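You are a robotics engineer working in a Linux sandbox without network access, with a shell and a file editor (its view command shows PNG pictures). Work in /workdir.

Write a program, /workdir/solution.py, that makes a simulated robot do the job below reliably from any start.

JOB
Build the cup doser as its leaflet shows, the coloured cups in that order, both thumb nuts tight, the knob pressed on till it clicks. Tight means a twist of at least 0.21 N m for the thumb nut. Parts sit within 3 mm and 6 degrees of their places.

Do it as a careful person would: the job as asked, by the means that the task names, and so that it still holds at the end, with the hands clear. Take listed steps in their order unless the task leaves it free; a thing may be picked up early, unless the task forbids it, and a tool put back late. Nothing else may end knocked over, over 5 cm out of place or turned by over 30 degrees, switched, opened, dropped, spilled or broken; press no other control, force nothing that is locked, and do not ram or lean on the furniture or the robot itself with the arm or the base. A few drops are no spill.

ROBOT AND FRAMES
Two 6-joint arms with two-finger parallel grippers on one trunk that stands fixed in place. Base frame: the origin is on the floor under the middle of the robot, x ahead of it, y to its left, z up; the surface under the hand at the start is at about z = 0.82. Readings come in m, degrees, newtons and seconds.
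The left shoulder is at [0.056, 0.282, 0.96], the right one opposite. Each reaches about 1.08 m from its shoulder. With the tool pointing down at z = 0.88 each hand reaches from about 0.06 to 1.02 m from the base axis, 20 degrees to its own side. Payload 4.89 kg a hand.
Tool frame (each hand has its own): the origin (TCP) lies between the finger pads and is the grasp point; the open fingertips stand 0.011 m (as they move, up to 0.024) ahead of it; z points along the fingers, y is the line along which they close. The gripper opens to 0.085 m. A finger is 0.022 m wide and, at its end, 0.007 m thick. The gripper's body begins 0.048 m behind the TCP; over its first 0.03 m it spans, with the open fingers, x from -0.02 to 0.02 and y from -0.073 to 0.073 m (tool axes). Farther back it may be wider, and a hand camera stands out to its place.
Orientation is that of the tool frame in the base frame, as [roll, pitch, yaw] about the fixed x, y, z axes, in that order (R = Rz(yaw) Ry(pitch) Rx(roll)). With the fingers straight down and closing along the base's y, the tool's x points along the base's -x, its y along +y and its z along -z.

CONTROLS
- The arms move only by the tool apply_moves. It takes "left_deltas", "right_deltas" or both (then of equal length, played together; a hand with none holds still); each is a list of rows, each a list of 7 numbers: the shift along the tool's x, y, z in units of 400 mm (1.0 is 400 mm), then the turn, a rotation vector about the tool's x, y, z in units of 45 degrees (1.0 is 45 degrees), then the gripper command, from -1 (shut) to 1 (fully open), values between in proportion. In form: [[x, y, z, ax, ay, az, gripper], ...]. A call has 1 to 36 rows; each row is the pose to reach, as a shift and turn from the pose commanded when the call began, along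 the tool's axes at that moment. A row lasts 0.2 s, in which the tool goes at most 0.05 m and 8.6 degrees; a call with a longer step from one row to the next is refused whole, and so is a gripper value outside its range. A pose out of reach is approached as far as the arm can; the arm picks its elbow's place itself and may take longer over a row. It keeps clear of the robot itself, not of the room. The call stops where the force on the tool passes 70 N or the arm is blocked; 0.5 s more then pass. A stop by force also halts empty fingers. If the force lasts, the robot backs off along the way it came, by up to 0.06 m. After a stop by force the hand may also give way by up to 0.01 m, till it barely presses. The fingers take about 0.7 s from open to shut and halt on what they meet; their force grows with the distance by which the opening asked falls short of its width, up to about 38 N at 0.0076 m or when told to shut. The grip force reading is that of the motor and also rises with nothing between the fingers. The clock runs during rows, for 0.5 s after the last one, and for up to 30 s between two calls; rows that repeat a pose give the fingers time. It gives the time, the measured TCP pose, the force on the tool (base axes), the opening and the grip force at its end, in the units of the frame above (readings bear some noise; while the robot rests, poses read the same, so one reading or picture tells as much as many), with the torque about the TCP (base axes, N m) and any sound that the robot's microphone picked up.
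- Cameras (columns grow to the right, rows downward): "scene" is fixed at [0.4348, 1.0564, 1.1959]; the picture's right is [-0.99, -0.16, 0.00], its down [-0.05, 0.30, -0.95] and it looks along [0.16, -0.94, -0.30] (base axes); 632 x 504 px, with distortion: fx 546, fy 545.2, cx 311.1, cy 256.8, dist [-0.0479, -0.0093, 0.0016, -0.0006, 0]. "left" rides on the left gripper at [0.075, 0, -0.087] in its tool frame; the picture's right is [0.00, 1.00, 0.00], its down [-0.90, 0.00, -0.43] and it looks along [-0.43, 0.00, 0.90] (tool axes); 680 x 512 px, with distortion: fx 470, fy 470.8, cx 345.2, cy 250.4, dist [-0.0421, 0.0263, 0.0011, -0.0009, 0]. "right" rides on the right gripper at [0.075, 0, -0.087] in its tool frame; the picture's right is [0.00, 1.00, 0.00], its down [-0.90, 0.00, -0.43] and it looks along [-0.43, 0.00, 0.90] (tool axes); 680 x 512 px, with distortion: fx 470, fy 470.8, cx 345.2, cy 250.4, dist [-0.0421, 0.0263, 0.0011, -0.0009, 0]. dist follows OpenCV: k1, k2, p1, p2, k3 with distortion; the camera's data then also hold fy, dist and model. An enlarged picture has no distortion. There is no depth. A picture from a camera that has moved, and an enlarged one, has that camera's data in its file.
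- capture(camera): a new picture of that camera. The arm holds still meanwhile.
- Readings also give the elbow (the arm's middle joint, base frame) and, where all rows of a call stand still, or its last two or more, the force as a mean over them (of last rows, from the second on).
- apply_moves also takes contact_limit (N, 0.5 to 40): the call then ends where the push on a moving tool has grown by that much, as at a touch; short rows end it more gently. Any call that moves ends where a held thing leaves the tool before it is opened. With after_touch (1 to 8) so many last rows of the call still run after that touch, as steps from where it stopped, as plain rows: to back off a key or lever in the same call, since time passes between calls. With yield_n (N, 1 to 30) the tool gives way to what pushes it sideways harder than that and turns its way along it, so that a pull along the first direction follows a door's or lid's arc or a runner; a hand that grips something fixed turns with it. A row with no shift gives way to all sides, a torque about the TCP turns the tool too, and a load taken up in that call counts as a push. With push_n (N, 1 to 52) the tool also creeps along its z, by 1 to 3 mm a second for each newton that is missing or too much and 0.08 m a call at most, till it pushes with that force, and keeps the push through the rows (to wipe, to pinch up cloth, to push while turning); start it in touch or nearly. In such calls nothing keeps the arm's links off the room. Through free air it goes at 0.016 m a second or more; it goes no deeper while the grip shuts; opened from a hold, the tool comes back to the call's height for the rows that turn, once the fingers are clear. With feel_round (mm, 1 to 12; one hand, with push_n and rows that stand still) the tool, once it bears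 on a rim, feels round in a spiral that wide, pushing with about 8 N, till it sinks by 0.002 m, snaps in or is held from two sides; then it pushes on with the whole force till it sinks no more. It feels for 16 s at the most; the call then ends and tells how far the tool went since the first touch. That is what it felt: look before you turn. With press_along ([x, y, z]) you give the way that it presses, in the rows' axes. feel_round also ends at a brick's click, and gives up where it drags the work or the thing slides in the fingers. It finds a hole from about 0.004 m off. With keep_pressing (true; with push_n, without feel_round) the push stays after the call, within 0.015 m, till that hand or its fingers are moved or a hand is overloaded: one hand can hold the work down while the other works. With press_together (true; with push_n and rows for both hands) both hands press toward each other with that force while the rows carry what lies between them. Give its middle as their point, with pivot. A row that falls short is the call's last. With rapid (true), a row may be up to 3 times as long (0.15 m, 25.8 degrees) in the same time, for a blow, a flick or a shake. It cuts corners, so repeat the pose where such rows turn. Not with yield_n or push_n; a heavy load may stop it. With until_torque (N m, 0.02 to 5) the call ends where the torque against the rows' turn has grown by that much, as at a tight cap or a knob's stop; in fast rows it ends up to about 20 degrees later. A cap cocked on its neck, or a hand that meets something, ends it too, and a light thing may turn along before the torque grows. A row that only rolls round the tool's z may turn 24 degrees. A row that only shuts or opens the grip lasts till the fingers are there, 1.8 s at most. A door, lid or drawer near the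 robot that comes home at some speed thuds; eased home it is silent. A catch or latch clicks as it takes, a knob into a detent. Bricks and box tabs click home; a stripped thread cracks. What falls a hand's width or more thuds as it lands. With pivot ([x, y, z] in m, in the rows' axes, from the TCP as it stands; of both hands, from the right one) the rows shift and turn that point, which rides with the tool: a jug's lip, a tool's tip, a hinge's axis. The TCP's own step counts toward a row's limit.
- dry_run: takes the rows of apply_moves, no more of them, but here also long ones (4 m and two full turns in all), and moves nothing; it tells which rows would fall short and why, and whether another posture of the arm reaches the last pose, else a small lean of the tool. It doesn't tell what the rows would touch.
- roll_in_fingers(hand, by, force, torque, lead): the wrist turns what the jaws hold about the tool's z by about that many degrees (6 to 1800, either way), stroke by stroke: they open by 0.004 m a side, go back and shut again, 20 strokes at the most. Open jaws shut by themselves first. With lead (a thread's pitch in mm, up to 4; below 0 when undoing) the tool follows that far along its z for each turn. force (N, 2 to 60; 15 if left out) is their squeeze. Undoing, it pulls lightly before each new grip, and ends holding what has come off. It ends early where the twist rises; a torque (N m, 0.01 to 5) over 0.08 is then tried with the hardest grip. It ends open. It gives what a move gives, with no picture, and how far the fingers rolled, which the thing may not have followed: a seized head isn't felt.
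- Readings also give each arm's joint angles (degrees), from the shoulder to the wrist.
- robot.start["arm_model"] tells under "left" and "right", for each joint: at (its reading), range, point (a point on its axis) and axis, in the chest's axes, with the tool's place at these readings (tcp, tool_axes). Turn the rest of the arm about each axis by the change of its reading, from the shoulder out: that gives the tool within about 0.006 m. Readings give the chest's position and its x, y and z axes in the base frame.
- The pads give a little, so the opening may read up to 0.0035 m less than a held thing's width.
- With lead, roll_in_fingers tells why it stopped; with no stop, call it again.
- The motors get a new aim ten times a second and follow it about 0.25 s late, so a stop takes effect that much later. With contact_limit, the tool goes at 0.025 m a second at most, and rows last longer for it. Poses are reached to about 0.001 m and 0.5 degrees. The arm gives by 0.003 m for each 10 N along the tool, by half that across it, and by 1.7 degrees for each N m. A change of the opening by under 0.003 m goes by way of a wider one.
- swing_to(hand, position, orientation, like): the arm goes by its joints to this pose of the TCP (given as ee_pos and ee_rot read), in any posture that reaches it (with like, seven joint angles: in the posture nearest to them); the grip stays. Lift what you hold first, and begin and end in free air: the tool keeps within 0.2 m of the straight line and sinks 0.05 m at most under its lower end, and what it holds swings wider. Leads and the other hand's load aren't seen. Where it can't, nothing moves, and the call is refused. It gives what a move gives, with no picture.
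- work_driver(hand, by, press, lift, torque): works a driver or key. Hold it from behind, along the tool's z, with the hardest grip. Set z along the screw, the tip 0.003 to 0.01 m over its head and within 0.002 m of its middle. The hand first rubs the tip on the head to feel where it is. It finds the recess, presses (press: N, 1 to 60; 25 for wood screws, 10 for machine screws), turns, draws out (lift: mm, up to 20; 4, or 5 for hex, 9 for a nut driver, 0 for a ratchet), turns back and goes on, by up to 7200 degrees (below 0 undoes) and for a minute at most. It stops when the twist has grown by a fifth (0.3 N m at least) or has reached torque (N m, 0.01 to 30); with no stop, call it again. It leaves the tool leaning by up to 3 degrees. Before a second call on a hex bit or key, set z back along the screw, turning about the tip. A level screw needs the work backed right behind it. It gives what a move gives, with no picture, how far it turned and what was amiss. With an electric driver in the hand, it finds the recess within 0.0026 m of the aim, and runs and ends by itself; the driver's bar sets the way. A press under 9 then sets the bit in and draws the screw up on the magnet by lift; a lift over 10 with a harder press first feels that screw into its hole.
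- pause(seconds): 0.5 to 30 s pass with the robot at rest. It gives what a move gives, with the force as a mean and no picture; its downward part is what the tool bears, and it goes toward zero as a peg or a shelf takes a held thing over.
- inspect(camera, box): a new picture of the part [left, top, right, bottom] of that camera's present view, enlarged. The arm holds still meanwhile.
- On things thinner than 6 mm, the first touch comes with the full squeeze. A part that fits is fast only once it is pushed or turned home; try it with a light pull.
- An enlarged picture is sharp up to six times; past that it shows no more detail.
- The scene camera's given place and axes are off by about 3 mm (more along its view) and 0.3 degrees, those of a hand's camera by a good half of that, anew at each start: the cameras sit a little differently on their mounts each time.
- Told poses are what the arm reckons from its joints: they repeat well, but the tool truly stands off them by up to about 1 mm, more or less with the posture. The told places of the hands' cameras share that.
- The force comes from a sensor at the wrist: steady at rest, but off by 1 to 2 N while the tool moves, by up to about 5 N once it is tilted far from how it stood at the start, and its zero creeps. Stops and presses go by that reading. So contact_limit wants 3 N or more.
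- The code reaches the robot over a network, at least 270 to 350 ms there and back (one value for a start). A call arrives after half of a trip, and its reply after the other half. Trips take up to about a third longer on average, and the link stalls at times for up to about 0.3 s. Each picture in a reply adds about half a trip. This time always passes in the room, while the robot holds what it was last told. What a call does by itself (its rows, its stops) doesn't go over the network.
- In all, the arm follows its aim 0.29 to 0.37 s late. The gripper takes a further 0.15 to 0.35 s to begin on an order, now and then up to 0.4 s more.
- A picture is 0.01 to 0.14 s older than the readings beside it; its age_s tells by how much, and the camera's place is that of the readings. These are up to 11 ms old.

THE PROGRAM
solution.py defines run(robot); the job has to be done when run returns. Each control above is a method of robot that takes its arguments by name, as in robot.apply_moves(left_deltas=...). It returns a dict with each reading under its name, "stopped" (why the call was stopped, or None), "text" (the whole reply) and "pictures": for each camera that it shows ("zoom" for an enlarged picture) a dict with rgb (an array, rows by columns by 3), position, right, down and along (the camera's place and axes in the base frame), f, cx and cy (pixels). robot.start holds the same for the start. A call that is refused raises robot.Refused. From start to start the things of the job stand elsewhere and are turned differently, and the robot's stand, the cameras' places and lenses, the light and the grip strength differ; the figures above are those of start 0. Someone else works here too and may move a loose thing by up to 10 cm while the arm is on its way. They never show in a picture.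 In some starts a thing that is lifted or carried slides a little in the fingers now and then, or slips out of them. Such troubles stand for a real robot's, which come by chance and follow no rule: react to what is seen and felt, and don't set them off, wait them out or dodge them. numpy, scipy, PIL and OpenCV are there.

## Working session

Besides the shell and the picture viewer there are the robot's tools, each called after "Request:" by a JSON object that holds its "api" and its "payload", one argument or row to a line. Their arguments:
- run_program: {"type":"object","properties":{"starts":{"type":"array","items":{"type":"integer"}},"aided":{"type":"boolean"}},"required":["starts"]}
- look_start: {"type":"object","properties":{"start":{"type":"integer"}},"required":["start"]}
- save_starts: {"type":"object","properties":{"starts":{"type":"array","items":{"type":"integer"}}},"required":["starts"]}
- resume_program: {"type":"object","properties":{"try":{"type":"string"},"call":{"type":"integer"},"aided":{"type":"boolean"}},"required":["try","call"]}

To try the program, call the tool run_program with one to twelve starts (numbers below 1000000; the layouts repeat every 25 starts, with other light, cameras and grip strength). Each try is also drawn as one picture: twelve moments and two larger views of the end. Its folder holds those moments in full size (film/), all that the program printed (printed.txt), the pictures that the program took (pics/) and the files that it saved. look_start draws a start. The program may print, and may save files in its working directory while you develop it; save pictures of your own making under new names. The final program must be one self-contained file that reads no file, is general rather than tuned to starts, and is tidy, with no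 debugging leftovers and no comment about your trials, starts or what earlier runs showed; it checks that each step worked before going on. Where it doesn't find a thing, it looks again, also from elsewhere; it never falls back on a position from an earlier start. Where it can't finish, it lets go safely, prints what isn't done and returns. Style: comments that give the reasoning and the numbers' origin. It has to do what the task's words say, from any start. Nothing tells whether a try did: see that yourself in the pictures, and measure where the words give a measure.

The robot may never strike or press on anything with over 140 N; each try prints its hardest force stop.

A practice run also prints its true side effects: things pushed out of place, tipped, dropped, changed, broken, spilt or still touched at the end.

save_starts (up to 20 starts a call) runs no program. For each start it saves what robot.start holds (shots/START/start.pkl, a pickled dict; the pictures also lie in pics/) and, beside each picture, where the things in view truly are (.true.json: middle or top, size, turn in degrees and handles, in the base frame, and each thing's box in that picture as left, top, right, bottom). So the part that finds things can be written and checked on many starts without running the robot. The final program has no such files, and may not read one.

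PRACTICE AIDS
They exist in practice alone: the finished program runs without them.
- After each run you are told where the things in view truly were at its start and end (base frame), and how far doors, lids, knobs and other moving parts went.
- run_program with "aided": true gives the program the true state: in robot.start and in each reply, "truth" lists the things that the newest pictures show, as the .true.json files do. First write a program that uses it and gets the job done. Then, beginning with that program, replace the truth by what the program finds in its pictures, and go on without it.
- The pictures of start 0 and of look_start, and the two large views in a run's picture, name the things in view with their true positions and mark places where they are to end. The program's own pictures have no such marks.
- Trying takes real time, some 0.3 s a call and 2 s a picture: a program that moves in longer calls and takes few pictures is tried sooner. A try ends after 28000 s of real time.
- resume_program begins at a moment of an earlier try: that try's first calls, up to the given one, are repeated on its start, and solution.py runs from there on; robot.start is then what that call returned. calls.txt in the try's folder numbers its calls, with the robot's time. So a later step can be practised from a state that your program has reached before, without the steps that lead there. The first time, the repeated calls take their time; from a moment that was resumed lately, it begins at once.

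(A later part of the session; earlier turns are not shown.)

```bash
cd /workdir && cat src/a_head.py src/c_vision.py
```

```text
"""Build the cup doser as its leaflet shows.

The hand cameras find everything by laying the known outlines of the parts over
their pictures. Each part is stood up if need be, gripped, measured again in the
fingers, lowered onto its place by feel and checked by eye before the next one.

Lengths are in metres and angles in degrees, but the shapes are written in
millimetres. A pose is a 4 x 4 matrix.
"""
import functools
import itertools

import cv2
import numpy as np
from scipy.spatial.transform import Rotation

MM = 0.001
UP = np.array([0.0, 0.0, 1.0])
DOWN = np.diag([-1.0, 1.0, -1.0])  # tool axes: fingers down, camera on the robot's side


class Trouble(Exception):
    """A step cannot be finished."""


class Mishap(Trouble):
    """Something went wrong that another attempt may put right."""


# ---------------------------------------------------------------- geometry

def unit(v):
    return v / np.maximum(np.linalg.norm(v, axis=-1, keepdims=True), 1e-12)


def turn(axis, degrees):
    return Rotation.from_euler(axis, degrees, degrees=True).as_matrix()


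def pose(position=(0, 0, 0), axes=None):
    T = np.eye(4)
    T[:3, 3] = position
    if axes is not None:
        T[:3, :3] = axes
    return T


def inverse(T):
    return pose(-T[:3, :3].T @ T[:3, 3], T[:3, :3].T)


def carry(T, points):
    return np.asarray(points, float) @ T[:3, :3].T + T[:3, 3]


def shifted(T, by):
    return pose(T[:3, 3] + by, T[:3, :3])


def nudged(T, step, about):
    """T, shifted by step[:3] and turned by the rotation vector step[3:] about a point."""
    R = Rotation.from_rotvec(step[3:]).as_matrix()
    return pose(R @ (T[:3, 3] - about) + about + step[:3], R @ T[:3, :3])


def tool_axes(yaw, pitch=0.0, roll=0.0):
    """Pitch tips the tool about its closing line; above 0 the camera rises."""
    return Rotation.from_euler('xyz', [roll, pitch, yaw], degrees=True).as_matrix() @ DOWN


def tool_angles(T):
    """Yaw, pitch and roll of a tool pose, or of many."""
    R = T[..., :3, :3] @ DOWN
    return np.degrees([np.arctan2(R[..., 1, 0], R[..., 0, 0]), np.arcsin(np.clip(-R[..., 2, 0], -1, 1)),
                       np.arctan2(R[..., 2, 1], R[..., 2, 2])])


def heading(T):
    return np.degrees(np.arctan2(T[1, 0], T[0, 0]))


def lean(T):
    """Angle between a part's axis and the vertical."""
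    return np.degrees(np.arccos(np.clip(T[2, 2], -1, 1)))


def wrapped(angle, period=360.0):
    return (angle + period / 2) % period - period / 2


def apart(a, b):
    """Level distance between two points."""
    return float(np.hypot(a[0] - b[0], a[1] - b[1]))


def ring(radius, count):
    angles = np.arange(count) * 2 * np.pi / count
    return radius * np.column_stack([np.cos(angles), np.sin(angles), 0 * angles])


def outside(beyond):
    """Signed distance from a body, given how far a point lies beyond each pair of its faces."""
    return np.linalg.norm(np.maximum(beyond, 0), axis=-1) + np.minimum(beyond.max(axis=-1), 0)


# ---------------------------------------------------------------- pictures

NEUTRAL = 75  # in the maps of rough edges, which go up to 250


def fingertip(gap):
    """How far the fingertips stand ahead of the TCP: 11 mm when open, 24 mm at most, on 57 mm links."""
    return (np.sqrt(57.15 ** 2 - (gap / MM / 2 - 5.9) ** 2) - 32.95) * MM


def ramp(value, none, full):
    return np.clip((value - none) / (full - none), 0, 1)


class Picture:
    """One picture of a hand camera, with the state of that hand."""

    def __init__(self, shot, arm, aim=None):
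        self.arm, self.gap = arm, arm.gap
        self.rgb = shot['rgb']
        axes = np.column_stack([shot['right'], shot['down'], shot['along']])
        self.told = pose(shot['position'], Rotation.from_matrix(axes).as_matrix())
        self.told_tool = shifted(arm.T, -arm.bias)
        self.focal = np.array([shot['f'], shot.get('fy', shot['f'])])
        self.centre = np.array([shot['cx'], shot['cy']])
        self.lens = shot.get('dist', np.zeros(5))
        self.aim = carry(self.told, [0, 0, 0.33]) if aim is None else aim
        # An edge is to count by its contrast, whatever the light. The slopes of the logarithm
        # would peak on its dark side, so these are divided by its bright side instead.
        smooth = self.smooth()
        bright = cv2.blur(cv2.dilate(smooth, None, iterations=4), (3, 3))
        self.slopes = [cv2.Sobel(smooth, cv2.CV_32F, dx, 1 - dx, scale=0.125) / bright for dx in (1, 0)]
        # Most of a picture is plain, so its median slope is the grain.
        self.faint = 0.006 + 3 * float(np.median(np.linalg.norm(self.slopes[0], axis=-1)))
        self.fingers = np.zeros(self.rgb.shape[:2], np.uint8)
        tip, inner = fingertip(self.gap), self.gap / 2 - 0.5 * MM
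        for side in (-1, 1):
            corners = [(x * half, side * (inner + y * thick), z) for x in (-1, 1) for y in (0, 1)
                       for half, thick, z in ((0.0125, 0.009, tip + 0.0015), (0.014, 0.018, tip - 0.03),
                                              (0.021, 0.04, tip - 0.05))]
            self.fingers |= self.covered_by(carry(self.tool, corners))

    def smooth(self):
        return cv2.GaussianBlur(self.rgb.astype(np.float32) + 25, (0, 0), 0.9)  # the 25 damps grain in the dark

    def tone(self):
        return np.log(self.smooth())

    def hues(self):
        """The logarithms of red over green, of green over blue and of the brightness, free of colour cast."""
        rgb = cv2.GaussianBlur(self.rgb.astype(np.float32), (0, 0), 1.0) / self.arm.white.astype(np.float32)
        red, green, blue = np.moveaxis(np.log(rgb + 10), -1, 0)
        return np.array([red - green, green - blue, (red + green + blue) / 3], np.float16)

    def likeness(self, colour):
        """How like a colour of the kit each pixel is, from 0 to 1.

        The limits lie between the values that parts, board and bench show.
        """
        warm, sunny, light = self.hues.astype(np.float32)
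        gold = warm / np.maximum(sunny, 0.05)
        grey = [(np.abs(warm), 0.17, 0.1), (np.abs(sunny), 0.2, 0.12)]
        tests = {
            'red': [(warm, 0.25, 0.5), (sunny, 0.45, 0.25)],
            'yellow': [(sunny, 0.3, 0.55), (warm, -0.2, -0.08), (gold, 0.24, 0.16)],
            'brass': [(sunny, 0.15, 0.3), (gold, 0.12, 0.2), (gold, 0.9, 0.6)],
            'green': [(warm, -0.2, -0.35), (sunny, 0.02, 0.15)],
            'navy': [(sunny, -0.19, -0.27), (warm, -0.32, -0.24)],
            'black': grey + [(light, 4.75, 4.35)],
            'white': grey + [(light, 4.8, 5.15)],
            'metal': grey}
        return np.prod([ramp(*test) for test in tests[colour]], axis=0)

    def rough_edges(self):
        """Widened edges at about a pixel to the millimetre, in 8 maps by direction, and the scale."""
        shrink = min(1.0, 1100 / self.scale(self.aim))
        tone = cv2.resize(self.tone(), None, fx=shrink, fy=shrink, interpolation=cv2.INTER_AREA)
        gx, gy = (cv2.Sobel(tone, cv2.CV_32F, dx, 1 - dx, scale=0.125) for dx in (1, 0))
        seen = cv2.resize(cv2.dilate(self.fingers, None), tone.shape[1::-1], interpolation=cv2.INTER_NEAREST) == 0
        maps = []
        for angle in np.arange(8) * np.pi / 8:
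            c, s = np.float32([np.cos(angle), np.sin(angle)])
            true = np.maximum(np.linalg.norm(gx * c + gy * s, axis=-1) - np.linalg.norm(gy * c - gx * s, axis=-1), 0)
            clear = cv2.GaussianBlur(cv2.dilate(true ** 2 / (true ** 2 + 0.028 ** 2), None), (0, 0), 1.0)
            # An expected edge that is missing counts against a pose; a hidden one does not count.
            maps.append(np.pad(np.where(seen, 250 * clear, NEUTRAL), 2, constant_values=NEUTRAL))
        return np.array(maps, np.uint8), shrink

    @property
    def tool(self):
        return shifted(self.told_tool, self.arm.bias)

    @property
    def camera(self):
        return shifted(self.told @ self.arm.mount, self.arm.bias)

    @property
    def eye(self):
        return self.camera[:3, 3]

    def project(self, points):
        p = carry(inverse(self.camera), points)
        # Far outside the picture the lens formula folds back; the clip keeps such points out.
        x, y = np.moveaxis(np.clip(p[..., :2] / np.maximum(p[..., 2:], 0.005), -1.3, 1.3), -1, 0)
        k1, k2, p1, p2, k3 = self.lens
        r2 = x * x + y * y
        radial = 1 + r2 * (k1 + r2 * (k2 + r2 * k3))
        bent = [x * radial + 2 * p1 * x * y + p2 * (r2 + 2 * x * x),
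                y * radial + p1 * (r2 + 2 * y * y) + 2 * p2 * x * y]
        return np.stack(bent, axis=-1) * self.focal + self.centre

    def scale(self, point):
        """Pixels to the metre at a point."""
        return self.focal[0] / max(carry(inverse(self.camera), point)[2], 0.02)

    @staticmethod
    def sample(image, pixels, beyond=0):
        pixels = np.atleast_2d(pixels).astype(np.float32)
        flat = pixels if pixels.ndim == 3 else pixels[None]
        values = cv2.remap(image, flat, None, cv2.INTER_LINEAR, borderValue=(beyond,) * 3)
        return values if pixels.ndim == 3 else values[0]

    def covered_by(self, points):
        mask = np.zeros(self.rgb.shape[:2], np.uint8)
        outline = cv2.convexHull(np.round(self.project(points) * 8).astype(np.int32))
        return cv2.fillConvexPoly(mask, outline, 1, shift=3)

    def shows(self, points):
        """Which points lie in the picture and not behind a finger?"""
        pixels = self.project(points)
        inside = ((pixels > 3) & (pixels < np.array(self.rgb.shape[1::-1]) - 4)).all(axis=-1)
        between = np.abs(carry(inverse(self.tool), points)[..., 1]) < self.gap / 2 + 0.5 * MM
        return inside & (between | (self.sample(self.fingers, pixels) == 0))


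def outline(picture, thing, others=()):
    """Points and directions of those edges of a thing that the picture should show."""
    points, tangents = thing.shape.edges(carry(inverse(thing.T), picture.eye))
    points, tangents = carry(thing.T, points), tangents @ thing.T[:3, :3].T
    seen = picture.shows(points)
    sight = unit(picture.eye - thing.middle)
    for other in others:
        to_other = other.middle - thing.middle
        if other is thing or np.linalg.norm(np.cross(to_other, sight)) > other.shape.size + thing.shape.size:
            continue
        if seen.any():
            back = inverse(other.T)
            seen[seen] = ~other.shape.hides(carry(back, points[seen]), carry(back, picture.eye))
    return points[seen], tangents[seen]


def find_edges(picture, points, tangents, reach):
    """Look across each expected edge, up to reach either way, for the real one.

    Gives the direction of the search, how far along it the edge lies, and its
    clearness from 0 to 1.
    """
    across = unit(np.cross(tangents, points - picture.eye))
    pixels = picture.project(points)
    stride = (picture.project(points + 0.1 * MM * across) - pixels) / (0.1 * MM)
    scale = np.maximum(np.linalg.norm(stride, axis=1), 1.0)
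    dx, dy = (stride / scale[:, None]).T[:, :, None, None]
    span = max(reach * np.median(scale), 1.2)
    steps = np.arange(-np.ceil(2 * span) - 1, np.ceil(2 * span) + 2) / 2
    path = pixels[:, None] + steps[:, None] * (stride / scale[:, None])[:, None]
    gx, gy = (picture.sample(slope, path) for slope in picture.slopes)
    strength = np.linalg.norm(gx * dx + gy * dy, axis=-1)
    skew = np.linalg.norm(gy * dx - gx * dy, axis=-1)
    left, mid, right = strength[:, :-2], strength[:, 1:-1], strength[:, 2:]
    true = np.maximum(mid - 1.5 * skew[:, 1:-1], 0) * ((mid >= left) & (mid > right))
    merit = np.sqrt(true) * np.exp(-(steps[1:-1] / span) ** 2)
    best = np.arange(len(points)), merit.argmax(axis=1)
    bend = np.minimum(left[best] - 2 * mid[best] + right[best], -1e-9)
    offset = steps[1:-1][best[1]] + np.clip(0.25 * (left[best] - right[best]) / bend, -0.25, 0.25)
    return across, offset / scale, true[best] ** 2 / (true[best] ** 2 + picture.faint ** 2)


def edge_equations(picture, thing, others, reach):
    """Points, search directions, misses and weights of a thing's edges in a picture."""
    points, tangents = outline(picture, thing, others)
    if len(points) < 4:
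        return np.zeros((0, 3)), np.zeros((0, 3)), np.zeros(0), np.zeros(0)
    across, miss, clear = find_edges(picture, points, tangents, reach)
    pixel = 1 / picture.scale(thing.middle)
    # Neighbouring points err together, so each counts as good to a pixel and 0.3 mm only.
    weight = clear / (1 + (miss / max(0.4 * reach, 0.5 * pixel)) ** 2) / (pixel ** 2 + (0.3 * MM) ** 2)
    return points, across, miss, weight


def fit(thing, pictures, slack, axes=np.eye(3), others=(), reach=3 * MM, swell=1e-6, riders=()):
    """Move a thing till its edges lie on those in the pictures.

    slack tells how far it may be off along (mm) and about (degrees) the given axes, and
    swell by what share it may look larger or smaller than its shape. Riders move with it.
    """
    spread = np.concatenate([np.multiply(slack[:3], MM), np.radians(slack[3:]), [swell]])
    frame = np.eye(7)
    frame[:6, :6] = np.kron(np.eye(2), axes)
    prior = frame @ np.diag(1 / spread ** 2) @ frame.T
    moved = np.zeros(7)
    for width in np.geomspace(reach, 0.5 * MM, 6).tolist() + [0.5 * MM]:
        normal, pull, middle = prior.copy(), -prior @ moved, thing.middle
        for picture, body in itertools.product(pictures, (thing, *riders)):
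            points, across, miss, weight = edge_equations(picture, body, others, width)
            arms = points - middle
            rows = np.column_stack([across, np.cross(arms, across), (arms * across).sum(axis=1)])
            normal += rows.T @ (rows * weight[:, None])
            pull += rows.T @ (miss * weight)
        step = np.linalg.solve(normal, pull)[:6]
        moved[:6] += step
        for body in (thing, *riders):
            body.T = nudged(body.T, step, middle)
    return thing


def calibrate(arm, base, pictures):
    """Find how the camera really sits on the hand, from views of the base from several sides."""
    # The mount is good to about 1.7 mm and 0.17 degrees; the base stands level.
    spread = np.concatenate([[0.02] * 3, np.radians([0.05, 0.05, 5]), [0.002] * 3, np.radians([0.2] * 3)])
    prior, moved = np.diag(1 / spread ** 2), np.zeros(12)
    for width in np.geomspace(5 * MM, 0.6 * MM, 8):
        normal, pull, middle = prior.copy(), -prior @ moved, base.middle
        for picture in pictures:
            points, across, miss, weight = edge_equations(picture, base, (), width)
            axes = picture.camera[:3, :3]
            rows = np.hstack([across, np.cross(points - middle, across),
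                              -across @ axes, -np.cross(points - picture.eye, across) @ axes])
            normal += rows.T @ (rows * weight[:, None])
            pull += rows.T @ (miss * weight)
        step = np.linalg.solve(normal, pull)
        moved += step
        base.T = nudged(base.T, step[:6], middle)
        arm.mount = arm.mount @ nudged(np.eye(4), step[6:], np.zeros(3))


def edge_share(thing, pictures, others=(), evenly=False):
    """The share of a thing's expected edges that the pictures show, and their number per picture.

    A long straight edge nearby matches a good share, but all of it runs one way. So, judged
    evenly, it is at most half as much again as that of the direction that does worst.
    """
    marks = []
    for picture in pictures:
        points, tangents = outline(picture, thing, others)
        if len(points) >= 12:
            across, miss, clear = find_edges(picture, points, tangents, 0.7 * MM)
            tolerance = 0.5 * MM + 0.6 / picture.scale(thing.middle)
            marks.append((across, clear * np.exp(-(miss / tolerance) ** 4)))
    if not marks:
        return 0.0, 0
    across, clear = (np.concatenate(column) for column in zip(*marks))
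    share = clear.mean()
    if evenly:
        unseen = 0.03 * len(clear) * np.eye(3)  # along the line of sight no edge tells anything
        ratio = np.linalg.solve(across.T @ across + unseen, (clear * across.T) @ across + share * unseen)
        share = min(share, 1.5 * np.linalg.eigvals(ratio).real.min())
    return share, len(clear) / len(marks)


def white_of(base, pictures):
    """The colour cast of a camera, read off the base's white plate."""
    points = carry(base.T, ring(0.045, 24) * [1, 1.8, 1])
    white = np.median([picture.sample(picture.rgb, picture.project(points)) for picture in pictures], axis=(0, 1))
    return white / white.mean()
```

```bash
cd /workdir && cat src/d_arm.py src/e_bench.py src/g_plan.py
```

```text
# ---------------------------------------------------------------- arms

OPEN = 0.085
CAMERA = np.array([0.075, 0, -0.087])      # in the tool's axes
CAMERA_ALONG = np.array([-0.431, 0, 0.902])


class Arm:
    """One arm with its gripper and camera."""

    def __init__(self, robot, name):
        self.robot, self.name = robot, name
        self.side = 1 if name == 'left' else -1
        self.mount = np.eye(4)  # the camera's true pose in its told one
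        self.white = np.ones(3)  # its colour cast
        self.bias = np.zeros(3)  # added to the told places, so that both arms agree on the base's
        self.opening = OPEN  # as ordered
        self.load, self.grasp = None, None  # the part in the hand, and its pose in the tool's axes
        self.heard = ''  # the sounds picked up during its calls
        self.jammed = False  # against the robot itself
        self.lens = robot.start['pictures'][name]
        self.note(robot.start)
        # Link lengths, from the points that the robot's model gives on the joints' axes.
        model = robot.start['arm_model'][name]
        point, across = np.array(model['point']), np.array(model['axis'][1])
        self.shoulder = point[0] + robot.start['chest position']
        self.offset = (point[6] - point[0]) @ across
        self.upper, self.fore = (np.linalg.norm(np.cross(point[j] - point[i], across)) for i, j in ((1, 3), (3, 4)))
        self.wrist = abs((point[6] - point[5]) @ model['axis'][5])
        self.hand = (model['tcp'] - point[5]) @ np.array(model['tool_axes'][2])
        self.hand_limit = model['range'][6][1]

    def note(self, reply):
        self.reply = reply
        self.T = pose(reply[self.name + '_ee_pos'] + self.bias, turn('xyz', reply[self.name + '_ee_rot']))
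        self.gap = min(reply[self.name + '_finger_gap'], OPEN)
        self.force = np.array(reply[self.name + '_ft_force'])
        self.twist = reply[self.name + '_ft_torque'][2]
        self.last_joint = reply[self.name + '_joint angles'][-1]
        if self.load:
            self.load.T = self.T @ self.grasp
        return reply

    def call(self, control, **arguments):
        try:
            reply = getattr(self.robot, control)(**arguments)
        except self.robot.Refused as refusal:
            raise Mishap('%s was refused: %s' % (control, refusal))
        self.heard += str(reply.get('heard') or '')
        return reply

    def links(self, poses):
        """For tool poses: which are in easy reach, and where the elbow and the wrist's joints lie."""
        along = poses[:, :3, 2]
        wrist = poses[:, :3, 3] - self.hand * along
        out = wrist - self.shoulder
        level = np.maximum(np.hypot(out[:, 0], out[:, 1]), 0.2)
        swing = np.arctan2(out[:, 1], out[:, 0]) - np.arcsin(self.offset / level)
        ahead = np.column_stack([np.cos(swing), np.sin(swing), 0 * swing])
        across = np.cross(UP, ahead)
        link = np.cross(along, across)
        knuckle = wrist - self.wrist * unit(link)
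        outer = knuckle - self.offset * across
        span = outer - self.shoulder
        length = np.linalg.norm(span, axis=1, keepdims=True)
        foot = (length ** 2 + self.upper ** 2 - self.fore ** 2) / (2 * length)
        rise = np.sqrt(np.maximum(self.upper ** 2 - foot ** 2, 0))
        elbow = self.shoulder + foot * unit(span) + rise * np.cross(unit(span), across)
        # The last joint reads 0 with the camera on the side of the wrist's link. It has to get
        # to its angle without passing its limit as the yaw goes there from 0.
        roll = np.degrees(np.arctan2(np.sum(np.cross(poses[:, :3, 0], unit(link)) * along, axis=1),
                                     -np.sum(poses[:, :3, 0] * unit(link), axis=1)))
        plain = np.degrees(swing - np.arctan2(-poses[:, 0, 1], poses[:, 1, 1]))
        roll = plain + wrapped(roll - plain)
        # Bent outwards, the wrist nears a singular pose; bent inwards by 65 degrees, the hand meets the forearm.
        bend = np.degrees(np.arcsin(np.clip(self.side * np.sum(along * across, axis=1), -1, 1)))
        # The camera stands out, so it may meet the forearm sooner.
        forearm, camera = unit(elbow - outer), poses[:, :3, :3] @ CAMERA + poses[:, :3, 3] - outer
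        camera -= forearm * np.maximum(np.sum(camera * forearm, axis=1, keepdims=True), 0)
        easy = ((length[:, 0] < self.upper + self.fore - 0.008) & (length[:, 0] > 0.25) & (bend > -67) & (bend < 50)
                & (np.linalg.norm(camera, axis=1) > 0.1) & (np.abs(roll) < self.hand_limit - 8))
        return easy, elbow, outer, knuckle, wrist

    def reaches(self, *poses):
        return bool(self.links(np.array(poses))[0].all())

    def row(self, T, origin):
        step = inverse(origin) @ T
        spin = Rotation.from_matrix(step[:3, :3]).as_rotvec(degrees=True)
        return [*(step[:3, 3] / 0.4).tolist(), *(spin / 45).tolist(), 2 * float(self.opening) / OPEN - 1]

    def play(self, rows, **options):
        reply = self.note(self.call('apply_moves', **{self.name + '_deltas': rows}, **options))
        self.jammed |= "the robot's body" in str(reply['stopped'])
        if self.load and ('left the tool' in str(reply['stopped']) or self.gap < 8 * MM):
            part, self.load = self.load, None
            part.lose()
            raise Mishap('the %s slipped out of the fingers' % part.shape.name)
        return reply

    def move(self, *stations, pace=0.04, **options):
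        """Go through poses, at most pace a row. Tells whether nothing stopped the move."""
        if self.jammed:  # urged on, the arm may seek another posture and swing through the bench
            raise Trouble('the %s arm is jammed against the robot itself' % self.name)
        path = way_through([self.T, *stations], pace)
        path += [path[-1]] * (1 if options else 2)  # the arm follows 0.3 s late
        origin = self.T
        while path:
            # A call takes 36 rows, and a rotation vector must stay under half a turn.
            count = next((i for i, T in enumerate(path[:36]) if np.trace(origin[:3, :3].T @ T[:3, :3]) < -0.7), 36)
            if self.play([self.row(T, origin) for T in path[:count]], **options)['stopped']:
                return False
            origin, path = path[:count][-1], path[count:]
        return True

    def grip(self, opening):
        """Order an opening and wait for the fingers."""
        self.opening = min(opening, OPEN)
        return self.play([self.row(self.T, self.T)] * 3)

    def screw(self, degrees, lead):
        """Roll what stands between the fingers clockwise. Tells whether the twist rose."""
        before = self.last_joint
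        # Up to 0.08 N m the robot keeps to its light grip.
        reply = self.note(self.call('roll_in_fingers', hand=self.name, by=degrees, torque=0.08, lead=lead))
        log('roll', reply['fingers rolled'], reply['stopped'], self.force, self.last_joint)
        # The wrist ends wound up, maybe by more than half a turn, so its joint tells the way back.
        self.opening, back = self.gap, self.last_joint - before
        self.play([self.row(self.T @ pose(axes=turn('z', angle)), self.T)
                   for angle in np.linspace(0, back, int(abs(back) / 8) + 2)[1:]])
        return bool(reply['stopped'])

    def look(self, at=None, radius=None):
        """A picture; given a ball, an enlarged one of just that."""
        if at is None:
            return Picture(self.call('capture', camera=self.name)['pictures'][self.name], self)
        lens = self.lens
        rows, columns = lens['rgb'].shape[:2]
        p = carry(inverse(self.T), at) - CAMERA
        depth = max(p @ CAMERA_ALONG, 0.03)
        middle = np.array([p[1], p @ np.cross(CAMERA_ALONG, [0, 1, 0])]) * lens['f'] / depth
        size = np.array([columns, rows])
        half = size / 2 * np.clip(2 * radius * lens['f'] / depth / rows, 0.2, 1)
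        middle = np.clip(middle + [lens['cx'], lens['cy']], half, size - half)
        box = np.concatenate([middle - half, middle + half]).round().astype(int).tolist()
        return Picture(self.call('inspect', camera=self.name, box=box)['pictures']['zoom'], self, at)


def way_through(stations, pace):
    """Poses, one a row, that start and end gently. The yaw never passes through 180 degrees."""
    states = np.array([[*T[:3, 3], *tool_angles(T)] for T in stations])
    steps = np.diff(states, axis=0)
    # A row may turn by 8.6 degrees.
    rows = np.maximum(np.linalg.norm(steps[:, :3], axis=1) / pace, np.abs(steps[:, 3:]).sum(axis=1) / 7.5)
    marks = np.concatenate([[0], np.cumsum(rows + 1e-6)])
    speeds = np.ones(int(marks[-1]) + 2)
    speeds[[0, -1]] = 0.5
    times = np.cumsum(speeds) / speeds.sum() * marks[-1]
    path = np.column_stack([np.interp(times, marks, column) for column in states.T])
    return [pose(state[:3], tool_axes(*state[3:])) for state in path]


def viewpoint(target, distance, yaw, pitch):
    """The tool pose from which the camera looks straight at a target."""
    axes = tool_axes(yaw, pitch)
    return pose(target - axes @ (CAMERA + distance * CAMERA_ALONG), axes)


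# ---------------------------------------------------------------- the bench

FAR = 0.04


def finger_points(gap):
    """Points on both fingers, in the tool's axes. They thicken towards their roots."""
    sections = ((0, 11, 7.5), (9, 11, 8), (18, 11, 10), (29, 12, 16), (40, 16, 25), (52, 20, 32))
    return np.array([(x * half * MM, side * (gap / 2 + y * thick * MM), fingertip(gap) - back * MM)
                     for back, half, thick in sections
                     for x in (-1, 0, 1) for y in (0, 1) for side in (-1, 1)])


# Balls (x, y, z, radius) that enclose the hand from its palm to the wrist, in the tool's axes.
HAND_BALLS = MM * np.array(
    [(0, y, z, 21) for y in (-53, -27, 0, 27, 53) for z in (-69, -95)]
    + [(0, 0, z, 43) for z in (-112, -140, -170)] + [(0, 0, z, 48) for z in (-205, -242, -270)]
    + [(50, 0, -115, 18), (80, 0, -100, 28)])


class Bench:
    """Where everything stands."""

    def __init__(self, base):
        self.base = base
        self.ground = Thing(GROUND, base.T)
        self.fixtures = [Thing(shape, base.T) for shape in FIXTURES] + [Thing(LEAFLET, base.T @ LEAFLET_POSE)]
        self.parts = [Thing(kind) for kind in
                      (COLLAR, WHEEL, *CUP.values(), *CUP.values(), SPACER, SPACER, BRIDGE, NUT, NUT, KNOB, THROAT)]
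        self.built = []
        self.perches = []  # poses on pins and in holes in which the part being fitted may have come to rest

    def at(self, x, y, z=0):
        """A point given in millimetres in the base's axes."""
        return carry(self.ground.T, np.array([x, y, z]) * MM)

    def things(self, without=None):
        return [self.base] + [p for p in self.parts if p.T is not None and p is not without]

    def loose(self):
        return [part for part in self.parts if part not in self.built]

    def room(self, points, without=None, radius=0.0, ground=True):
        """How far points are from anything else; more than FAR is not told apart."""
        least = np.full(points.shape[:-1], FAR + np.max(radius))
        if not points.size:
            return least
        low, high = points.reshape(-1, 3).min(axis=0), points.reshape(-1, 3).max(axis=0)
        for thing in self.things(without) + self.fixtures + [self.ground] * ground:
            hull = carry(thing.T, thing.shape.hull)
            first, last = hull.min(axis=0) - least.max(), hull.max(axis=0) + least.max()
            if (first < high).all() and (last > low).all():
                near = ((points > first) & (points < last)).all(axis=-1)
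                least[near] = np.minimum(least[near], thing.shape.distance(carry(inverse(thing.T), points[near])))
        return np.minimum(least - radius, FAR)

    def arm_room(self, arm, poses, without=None, reached=False):
        """For tool poses, the room round the hand (without fingers) and the arm; -1 if not easily reached."""
        easy, elbow, outer, knuckle, wrist = arm.links(poses)
        easy |= reached
        joints = [a + share * (b - a) for a, b, shares in (
            (wrist, knuckle, (0.5, 1, 1.15)), (knuckle, outer, (0.5, 1, 1.15)), (outer, elbow, (0.15, 0.3, 0.5)))
            for share in shares]
        balls = np.concatenate([placed(poses, HAND_BALLS[:, :3]), np.stack(joints, axis=1)], axis=1)
        radius = np.concatenate([HAND_BALLS[:, 3], np.full(len(joints), 0.052)])
        room = np.full(len(poses), -1.0)
        room[easy] = self.room(balls[easy], without, radius).min(axis=1)
        return room

    def finger_room(self, poses, gap, without=None, ground=True):
        return self.room(placed(poses, finger_points(gap)), without, ground=ground).min(axis=1)

    def height(self, points, without=None):
        """The height of what a part would rest on at these places: bench, board, base, wheel or bridge."""
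        x, y, _ = np.moveaxis(carry(inverse(self.ground.T), points) / MM, -1, 0)
        on_board = (x > BOARD_X[0]) & (x < BOARD_X[1]) & (y > BOARD_Y[0]) & (y < BOARD_Y[1])
        z = self.ground.T[2, 3] + np.where(on_board, BOARD_Z, BENCH_Z) * MM
        for thing in self.things(without):
            if thing.shape in (BASE, WHEEL, BRIDGE):
                x, y, _ = np.moveaxis(carry(inverse(thing.T), points), -1, 0)
                if thing.shape is WHEEL:
                    over, top = np.hypot(x, y) < WHEEL.hull[:, 0].max(), 8 * MM
                else:
                    (_, length), (_, width), (_, top) = thing.shape.blocks[0]
                    over = (np.abs(x) < length) & (np.abs(y) < width)
                z = np.where(over, np.maximum(z, thing.T[2, 3] + top), z)
        return z


def placed(poses, points):
    """Points carried by each of many poses."""
    return np.einsum('nij,mj->nmi', poses[:, :3, :3], points) + poses[:, None, :3, 3]


# ---------------------------------------------------------------- planning

PAD_HALF, PAD_LENGTH = 11 * MM, 35 * MM
PITCHES = (-36, 72)  # beyond these the camera or the wrist meets the bench
LEAST_ROOM = 1.6 * MM  # what the pictures and the arm may be off by together
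RELEASE = 8 * MM  # by how much the fingers open to let go


class Hold:
    """One way to hold a part: the tool's pose in the part's axes, and the width between the pads."""

    def __init__(self, tool, width, tilt, cost):
        self.tool, self.width, self.tilt, self.cost = tool, width, tilt, cost


@functools.lru_cache(None)
def holds(kind):
    """All good ways to hold a part, but for turns about its axis. Tilt is the tool's angle to that axis."""
    if kind is BRIDGE:  # across it; best at its middle, with the fingertips reaching past its underside
        width = np.ptp(kind.blocks[0][0])
        return [Hold(pose([0, y, fingertip(width) + tips * MM], tool_axes(90)), width, 0, cost + 20 * abs(y))
                for tips, cost in ((-4, -0.4), (2.5, 0.25), (5.8, 3)) for y in (0, -0.06, 0.06)]
    side = kind.turned[0][1]
    heights = np.arange(0.25 * MM, kind.height, 0.5 * MM)
    radii = np.interp(heights, side[:, 1], side[:, 0])
    found = []
    for tilt, z, depth in itertools.product(
            range(-180, 180, 10), np.arange(kind.height - 3 * MM, 2 * MM, -2.5 * MM), (3 * MM, 5 * MM, 8 * MM)):
        axes = tool_axes(0, tilt)
        along, across = (heights - z) * axes[2, 2] - depth, (heights - z) * axes[2, 0]
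        between = (along < 0) & (along > -PAD_LENGTH) & (np.abs(across) < PAD_HALF)
        width = 2 * radii[between].max()
        touched = heights[between & (2 * radii > width - 0.3 * MM)]
        if width > 0.06 or np.ptp(touched) < 6 * MM or (depth != 5 * MM and abs(axes[2, 2]) > 0.8):
            continue
        tool = pose(z * UP - (fingertip(width) - depth) * axes[:, 2], axes)
        # Nothing but the pads may touch the part.
        fingers = kind.distance(carry(tool, finger_points(width + 6 * MM))).min()
        hand = (kind.distance(carry(tool, HAND_BALLS[:, :3])) - HAND_BALLS[:, 3]).min()
        if min(fingers, hand) > 2.4 * MM:
            # A long line of touch keeps the part from swivelling; near the pad's end it may slip out.
            shallow = np.interp(-along[np.isin(heights, touched)].min(), [3 * MM, 7 * MM, 14 * MM], [2, 0.5, 0])
            found.append(Hold(tool, width, tilt, np.interp(np.ptp(touched), [6 * MM, 16 * MM], [1, 0]) + shallow))
    if kind not in (WHEEL, THROAT):  # lying along a wall, it leaves room only at its ends
        for tilt, depth, aside in itertools.product((-90, 90), (5, -4), (0, -7, 7)):
            place = np.array([fingertip(kind.height) / MM - depth, aside, kind.height / MM / 2]) * MM
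            cost = 5 - depth / 5 + abs(aside) / 7
            found.append(Hold(pose(place, turn('x', tilt) @ turn('y', -90)), kind.height, tilt, cost))
    return found


def spins(kind):
    return np.array([pose(axes=turn('z', angle)) for angle in range(0, 360, 180 if kind is BRIDGE else 10)])


def awkwardness(arm, poses):
    """A cost for each tool pose; infinite where it is out of reach or leans too far."""
    yaw, pitch, roll = tool_angles(poses)
    cost = np.abs(yaw) / 300 + np.abs(pitch) / 80 + np.abs(roll) / 25
    allowed = (pitch > PITCHES[0]) & (pitch < PITCHES[1]) & (np.abs(roll) < 26) & (np.abs(yaw) < 172)
    return np.where(allowed & arm.links(poses)[0], cost, np.inf)


def way_in(poses):
    """For tool poses, the steepest way along which the open fingers slide past a part."""
    closing = poses[..., :3, 1]
    return unit(UP - closing * closing[..., 2:])


def tightness(bench, arm, part, poses, width, opening):
    """A cost for each tool pose by the room there and on the way down to it; infinite if there is too little."""
    room = np.full(len(poses), FAR)
    for rise in (0, 0.012, 0.026, 0.05):
        left = room > LEAST_ROOM
        stations = poses[left].copy()
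        stations[:, :3, 3] += rise * way_in(stations)
        # The hand and the arm are less well known than the fingers, so they need more room.
        least = np.minimum(room[left], bench.arm_room(arm, stations, part) - 3 * MM)
        for gap in (opening, width)[:1 if rise else 2]:
            fits = least > LEAST_ROOM
            least[fits] = np.minimum(least[fits], bench.finger_room(stations[fits], gap, part))
        room[left] = least
    return np.interp(room, [LEAST_ROOM, 4 * MM, 8 * MM, 20 * MM], [2.5, 0.9, 0.25, 0], np.inf)


def best_pose(bench, arm, part, poses, costs, width, play):
    """Of many tool poses the cheapest that has room, as cost, index and opening."""
    costs, best = costs + awkwardness(arm, poses), (np.inf, None, None)
    order = np.argsort(costs)
    for start in range(0, len(order), 72):
        batch = order[start:start + 72]
        batch = batch[costs[batch] < best[0]]
        for extra, penalty in play:
            batch = batch[costs[batch] + penalty < best[0]]
            if len(batch):
                opening = min(width + extra, OPEN)
                total = costs[batch] + penalty + tightness(bench, arm, part, poses[batch], width, opening)
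                best = min(best, (total.min(), batch[total.argmin()], opening), key=lambda item: item[0])
    return best


class Plan:
    """Which arm takes a part how, and the part's and the tool's poses where it is to go."""

    def __init__(self, cost, arm, hold, opening, start, take, put):
        self.cost, self.arm, self.hold, self.opening = cost, arm, hold, opening
        self.start, self.take = start, take  # the start may have a two-ended part the other way up
        self.goal, self.put = put @ inverse(take) @ start, put


def plan_carry(bench, arms, part, goals, tilts=(-180, 180)):
    """The best plan to bring a part to one of some (cost, pose) goals, or None. Arms come with costs too."""
    kind, best = part.shape, None
    ends = [part.T]
    if kind.two_ended:
        ends.append(part.T @ pose(kind.height * UP, turn('x', 180)))
    goal_costs, goal_poses = (np.array(column) for column in zip(*goals))
    turns = np.array([pose(axes=turn('z', angle)) for angle in range(0, 360, kind.period or 10)])
    options = []
    for (arm_cost, arm), T, hold in itertools.product(arms, ends, holds(kind)):
        if tilts[0] <= hold.tilt <= tilts[1]:
            # Turn a leaning part's holds so that one of them closes level.
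            level = pose(axes=turn('z', np.degrees(np.arctan2(T[2, 1], T[2, 0])))) if not kind.period else np.eye(4)
            grips = level @ spins(kind) @ hold.tool
            least = awkwardness(arm, T @ grips).min()
            if least < np.inf:
                puts = (goal_poses[:, None] @ turns @ hold.tool).reshape(-1, 4, 4)
                least += 0 if kind.period else (awkwardness(arm, puts) + np.repeat(goal_costs, len(turns))).min()
            shunned = sum(failed is arm and abs(tilt - hold.tilt) < 15 for failed, tilt in part.failures)
            options.append((arm_cost + hold.cost + abs(hold.tilt) / 100 + 0.7 * shunned, least, arm, T, hold, grips))
    for cost, least, arm, T, hold, grips in sorted(options, key=lambda option: option[0] + option[1]):
        if not cost + least < (best.cost - 0.3 if best else np.inf):
            break
        # The turn in the hand matters only for a part that is not round.
        for group in (grips[:, None] if kind.period else [grips]):
            take_cost, index, opening = best_pose(
                bench, arm, part, T @ group, 0, hold.width, ((18 * MM, 0), (11 * MM, 0.5), (7 * MM, 1.5)))
            if cost + take_cost >= (best.cost if best else np.inf):
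                continue
            puts = (goal_poses[:, None] @ turns @ (group[index] if kind.period else hold.tool)).reshape(-1, 4, 4)
            swing = np.abs(wrapped(np.degrees(np.arctan2(puts[:, 1, 1], puts[:, 0, 1])
                                              - np.arctan2(*(T @ group[index])[1::-1, 1])))) / 600
            put_cost, chosen, _ = best_pose(
                bench, arm, part, puts, np.repeat(goal_costs, len(turns)) + swing, hold.width, ((RELEASE, 0),))
            if cost + take_cost + put_cost < (best.cost if best else np.inf):
                best = Plan(cost + take_cost + put_cost, arm, hold, opening, T, T @ group[index], puts[chosen])
    return best


def free_spots(bench, part, towards, shunned=None):
    """Level places with room for a part and the fingers, as (cost, point on the ground)."""
    spots = np.array([bench.at(x, side * y) for x in range(-30, 131, 16) for y in range(170, 480, 16)
                      for side in (-1, 1)])
    heights = bench.height(spots[:, None] + ring(part.shape.size + 12 * MM, 12), part)
    spots[:, 2] = heights.max(axis=1)
    level = (np.ptp(heights, axis=1) == 0) & (spots[:, 2] < bench.at(0, 0, BOARD_Z + 1)[2])
    room = bench.room(spots + 8 * MM * UP, part, part.shape.size, ground=False)
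    costs = np.where(level & (room > 12 * MM), 40 * (FAR - room), np.inf)
    costs += 4 * np.linalg.norm(spots - towards, axis=1) + 3 * np.abs(spots[:, 0] - bench.at(20, 0)[0])
    if shunned is not None:
        costs[np.linalg.norm(spots - shunned, axis=1) < 0.15] = np.inf
    found = []
    while len(found) < 5 and np.isfinite(costs.min()):
        found.append((costs.min(), spots[costs.argmin()]))
        costs[np.linalg.norm(spots - found[-1][1], axis=1) < 0.06] = np.inf
    return found


def resting_on(kind, spot, axes):
    """The pose of a part, so turned, whose middle is over a spot and which touches the ground there."""
    return pose(spot - axes @ kind.middle - ((kind.hull - kind.middle) @ axes.T)[:, 2].min() * UP, axes)


def plan_regrasp(bench, arms, part, towards, shunned=None):
    """A plan to set a part down better: upright, else lying so that it can be stood up, else only with more room."""
    kind, spots = part.shape, free_spots(bench, part, towards, shunned)
    # To stand a lying part up, the hand leans to its upper end; there is most room towards the robot.
    ways = [[(0, np.eye(3))],
            [(abs(yaw - 180) / 90, turn('z', yaw) @ turn('y', kind.lying)) for yaw in range(90, 271, 30)],
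            [(0, turn('y', 180))]]
    for way in ways[:0 if not spots else 1 if kind.period else 3]:
        plan = plan_carry(bench, arms, part, [
            (cost + more, resting_on(kind, spot, axes)) for cost, spot in spots for more, axes in way])
        if plan:
            return plan
    return None


def plan_put(bench, arm, goals):
    """Of some (cost, pose) goals for the held part, the best one that has room as it is held. Or None."""
    kind = arm.load.shape
    turns = [pose(axes=turn('z', angle)) for angle in range(0, 360, kind.period or 10)]
    costs, poses = (np.array(column) for column in zip(*[(cost, T @ spin) for cost, T in goals for spin in turns]))
    index = best_pose(bench, arm, arm.load, poses @ inverse(arm.grasp), costs, arm.gap, ((RELEASE, 0),))[1]
    return None if index is None else poses[index]


def plan_set_aside(bench, arm):
    """The pose in which to set the held part down: upright if that can be done, at worst as it was."""
    kind = arm.load.shape
    goals = [(cost + (angle > 0) * 5, resting_on(kind, spot, turn('z', yaw) @ turn('y', angle)))
             for cost, spot in free_spots(bench, arm.load, arm.load.middle)
             for angle in ([0] if kind.period else [0, kind.lying]) for yaw in range(0, 360, 30 if angle else 360)]
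    goal = plan_put(bench, arm, goals) if goals else None
    return arm.load.taken_from if goal is None else goal


def plan_route(bench, arm, goal):
    """Poses for the tool to go through to a goal, or None."""
    start, load = arm.T, arm.load
    points = np.vstack([finger_points(arm.gap), finger_points(max(arm.gap, arm.opening))])
    if load:
        points = np.vstack([points, carry(arm.grasp, load.shape.skin)])

    def room(stations):
        path = np.array([start] + way_through([start, *stations], 0.015))
        leaving, arriving = (np.linalg.norm(path[:, :3, 3] - T[:3, 3], axis=1) < 0.032 for T in (start, goal))
        rooms = np.minimum(bench.arm_room(arm, path, load, leaving), bench.room(placed(path, points), load).min(axis=1))
        # Near its ends a way cannot have more room than they have.
        rooms[(leaving & (rooms > rooms[0] - MM)) | (arriving & (rooms > max(rooms[-1] - MM, 0)))] = FAR
        return rooms.min()

    def over(T, height, pull, share):
        yaw, pitch, roll = tool_angles(T)
        by = pull * unit((arm.shoulder - T[:3, 3]) * [1, 1, 0]) + max(height - T[2, 3], 0) * UP
        return pose(T[:3, 3] + by, tool_axes(yaw, share * pitch, share * roll))

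    routes = [[goal]]
    for share, pull, height in itertools.product((1, 0), (0, 0.06, 0.14), (0.09, 0.12, 0.16, 0.21, 0.28)):
        height += bench.base.T[2, 3]
        routes.append([over(start, min(height, start[2, 3] + 0.03), 0, 1), over(start, height, pull, share),
                       over(goal, height, pull, share), over(goal, min(height, goal[2, 3] + 0.03), 0, 1), goal])
    rated = []
    for route in routes:
        rated.append((room(route), route))
        if rated[-1][0] > 0.02:
            break
    least, route = max(rated, key=lambda item: item[0])
    return route if least > LEAST_ROOM else None
```

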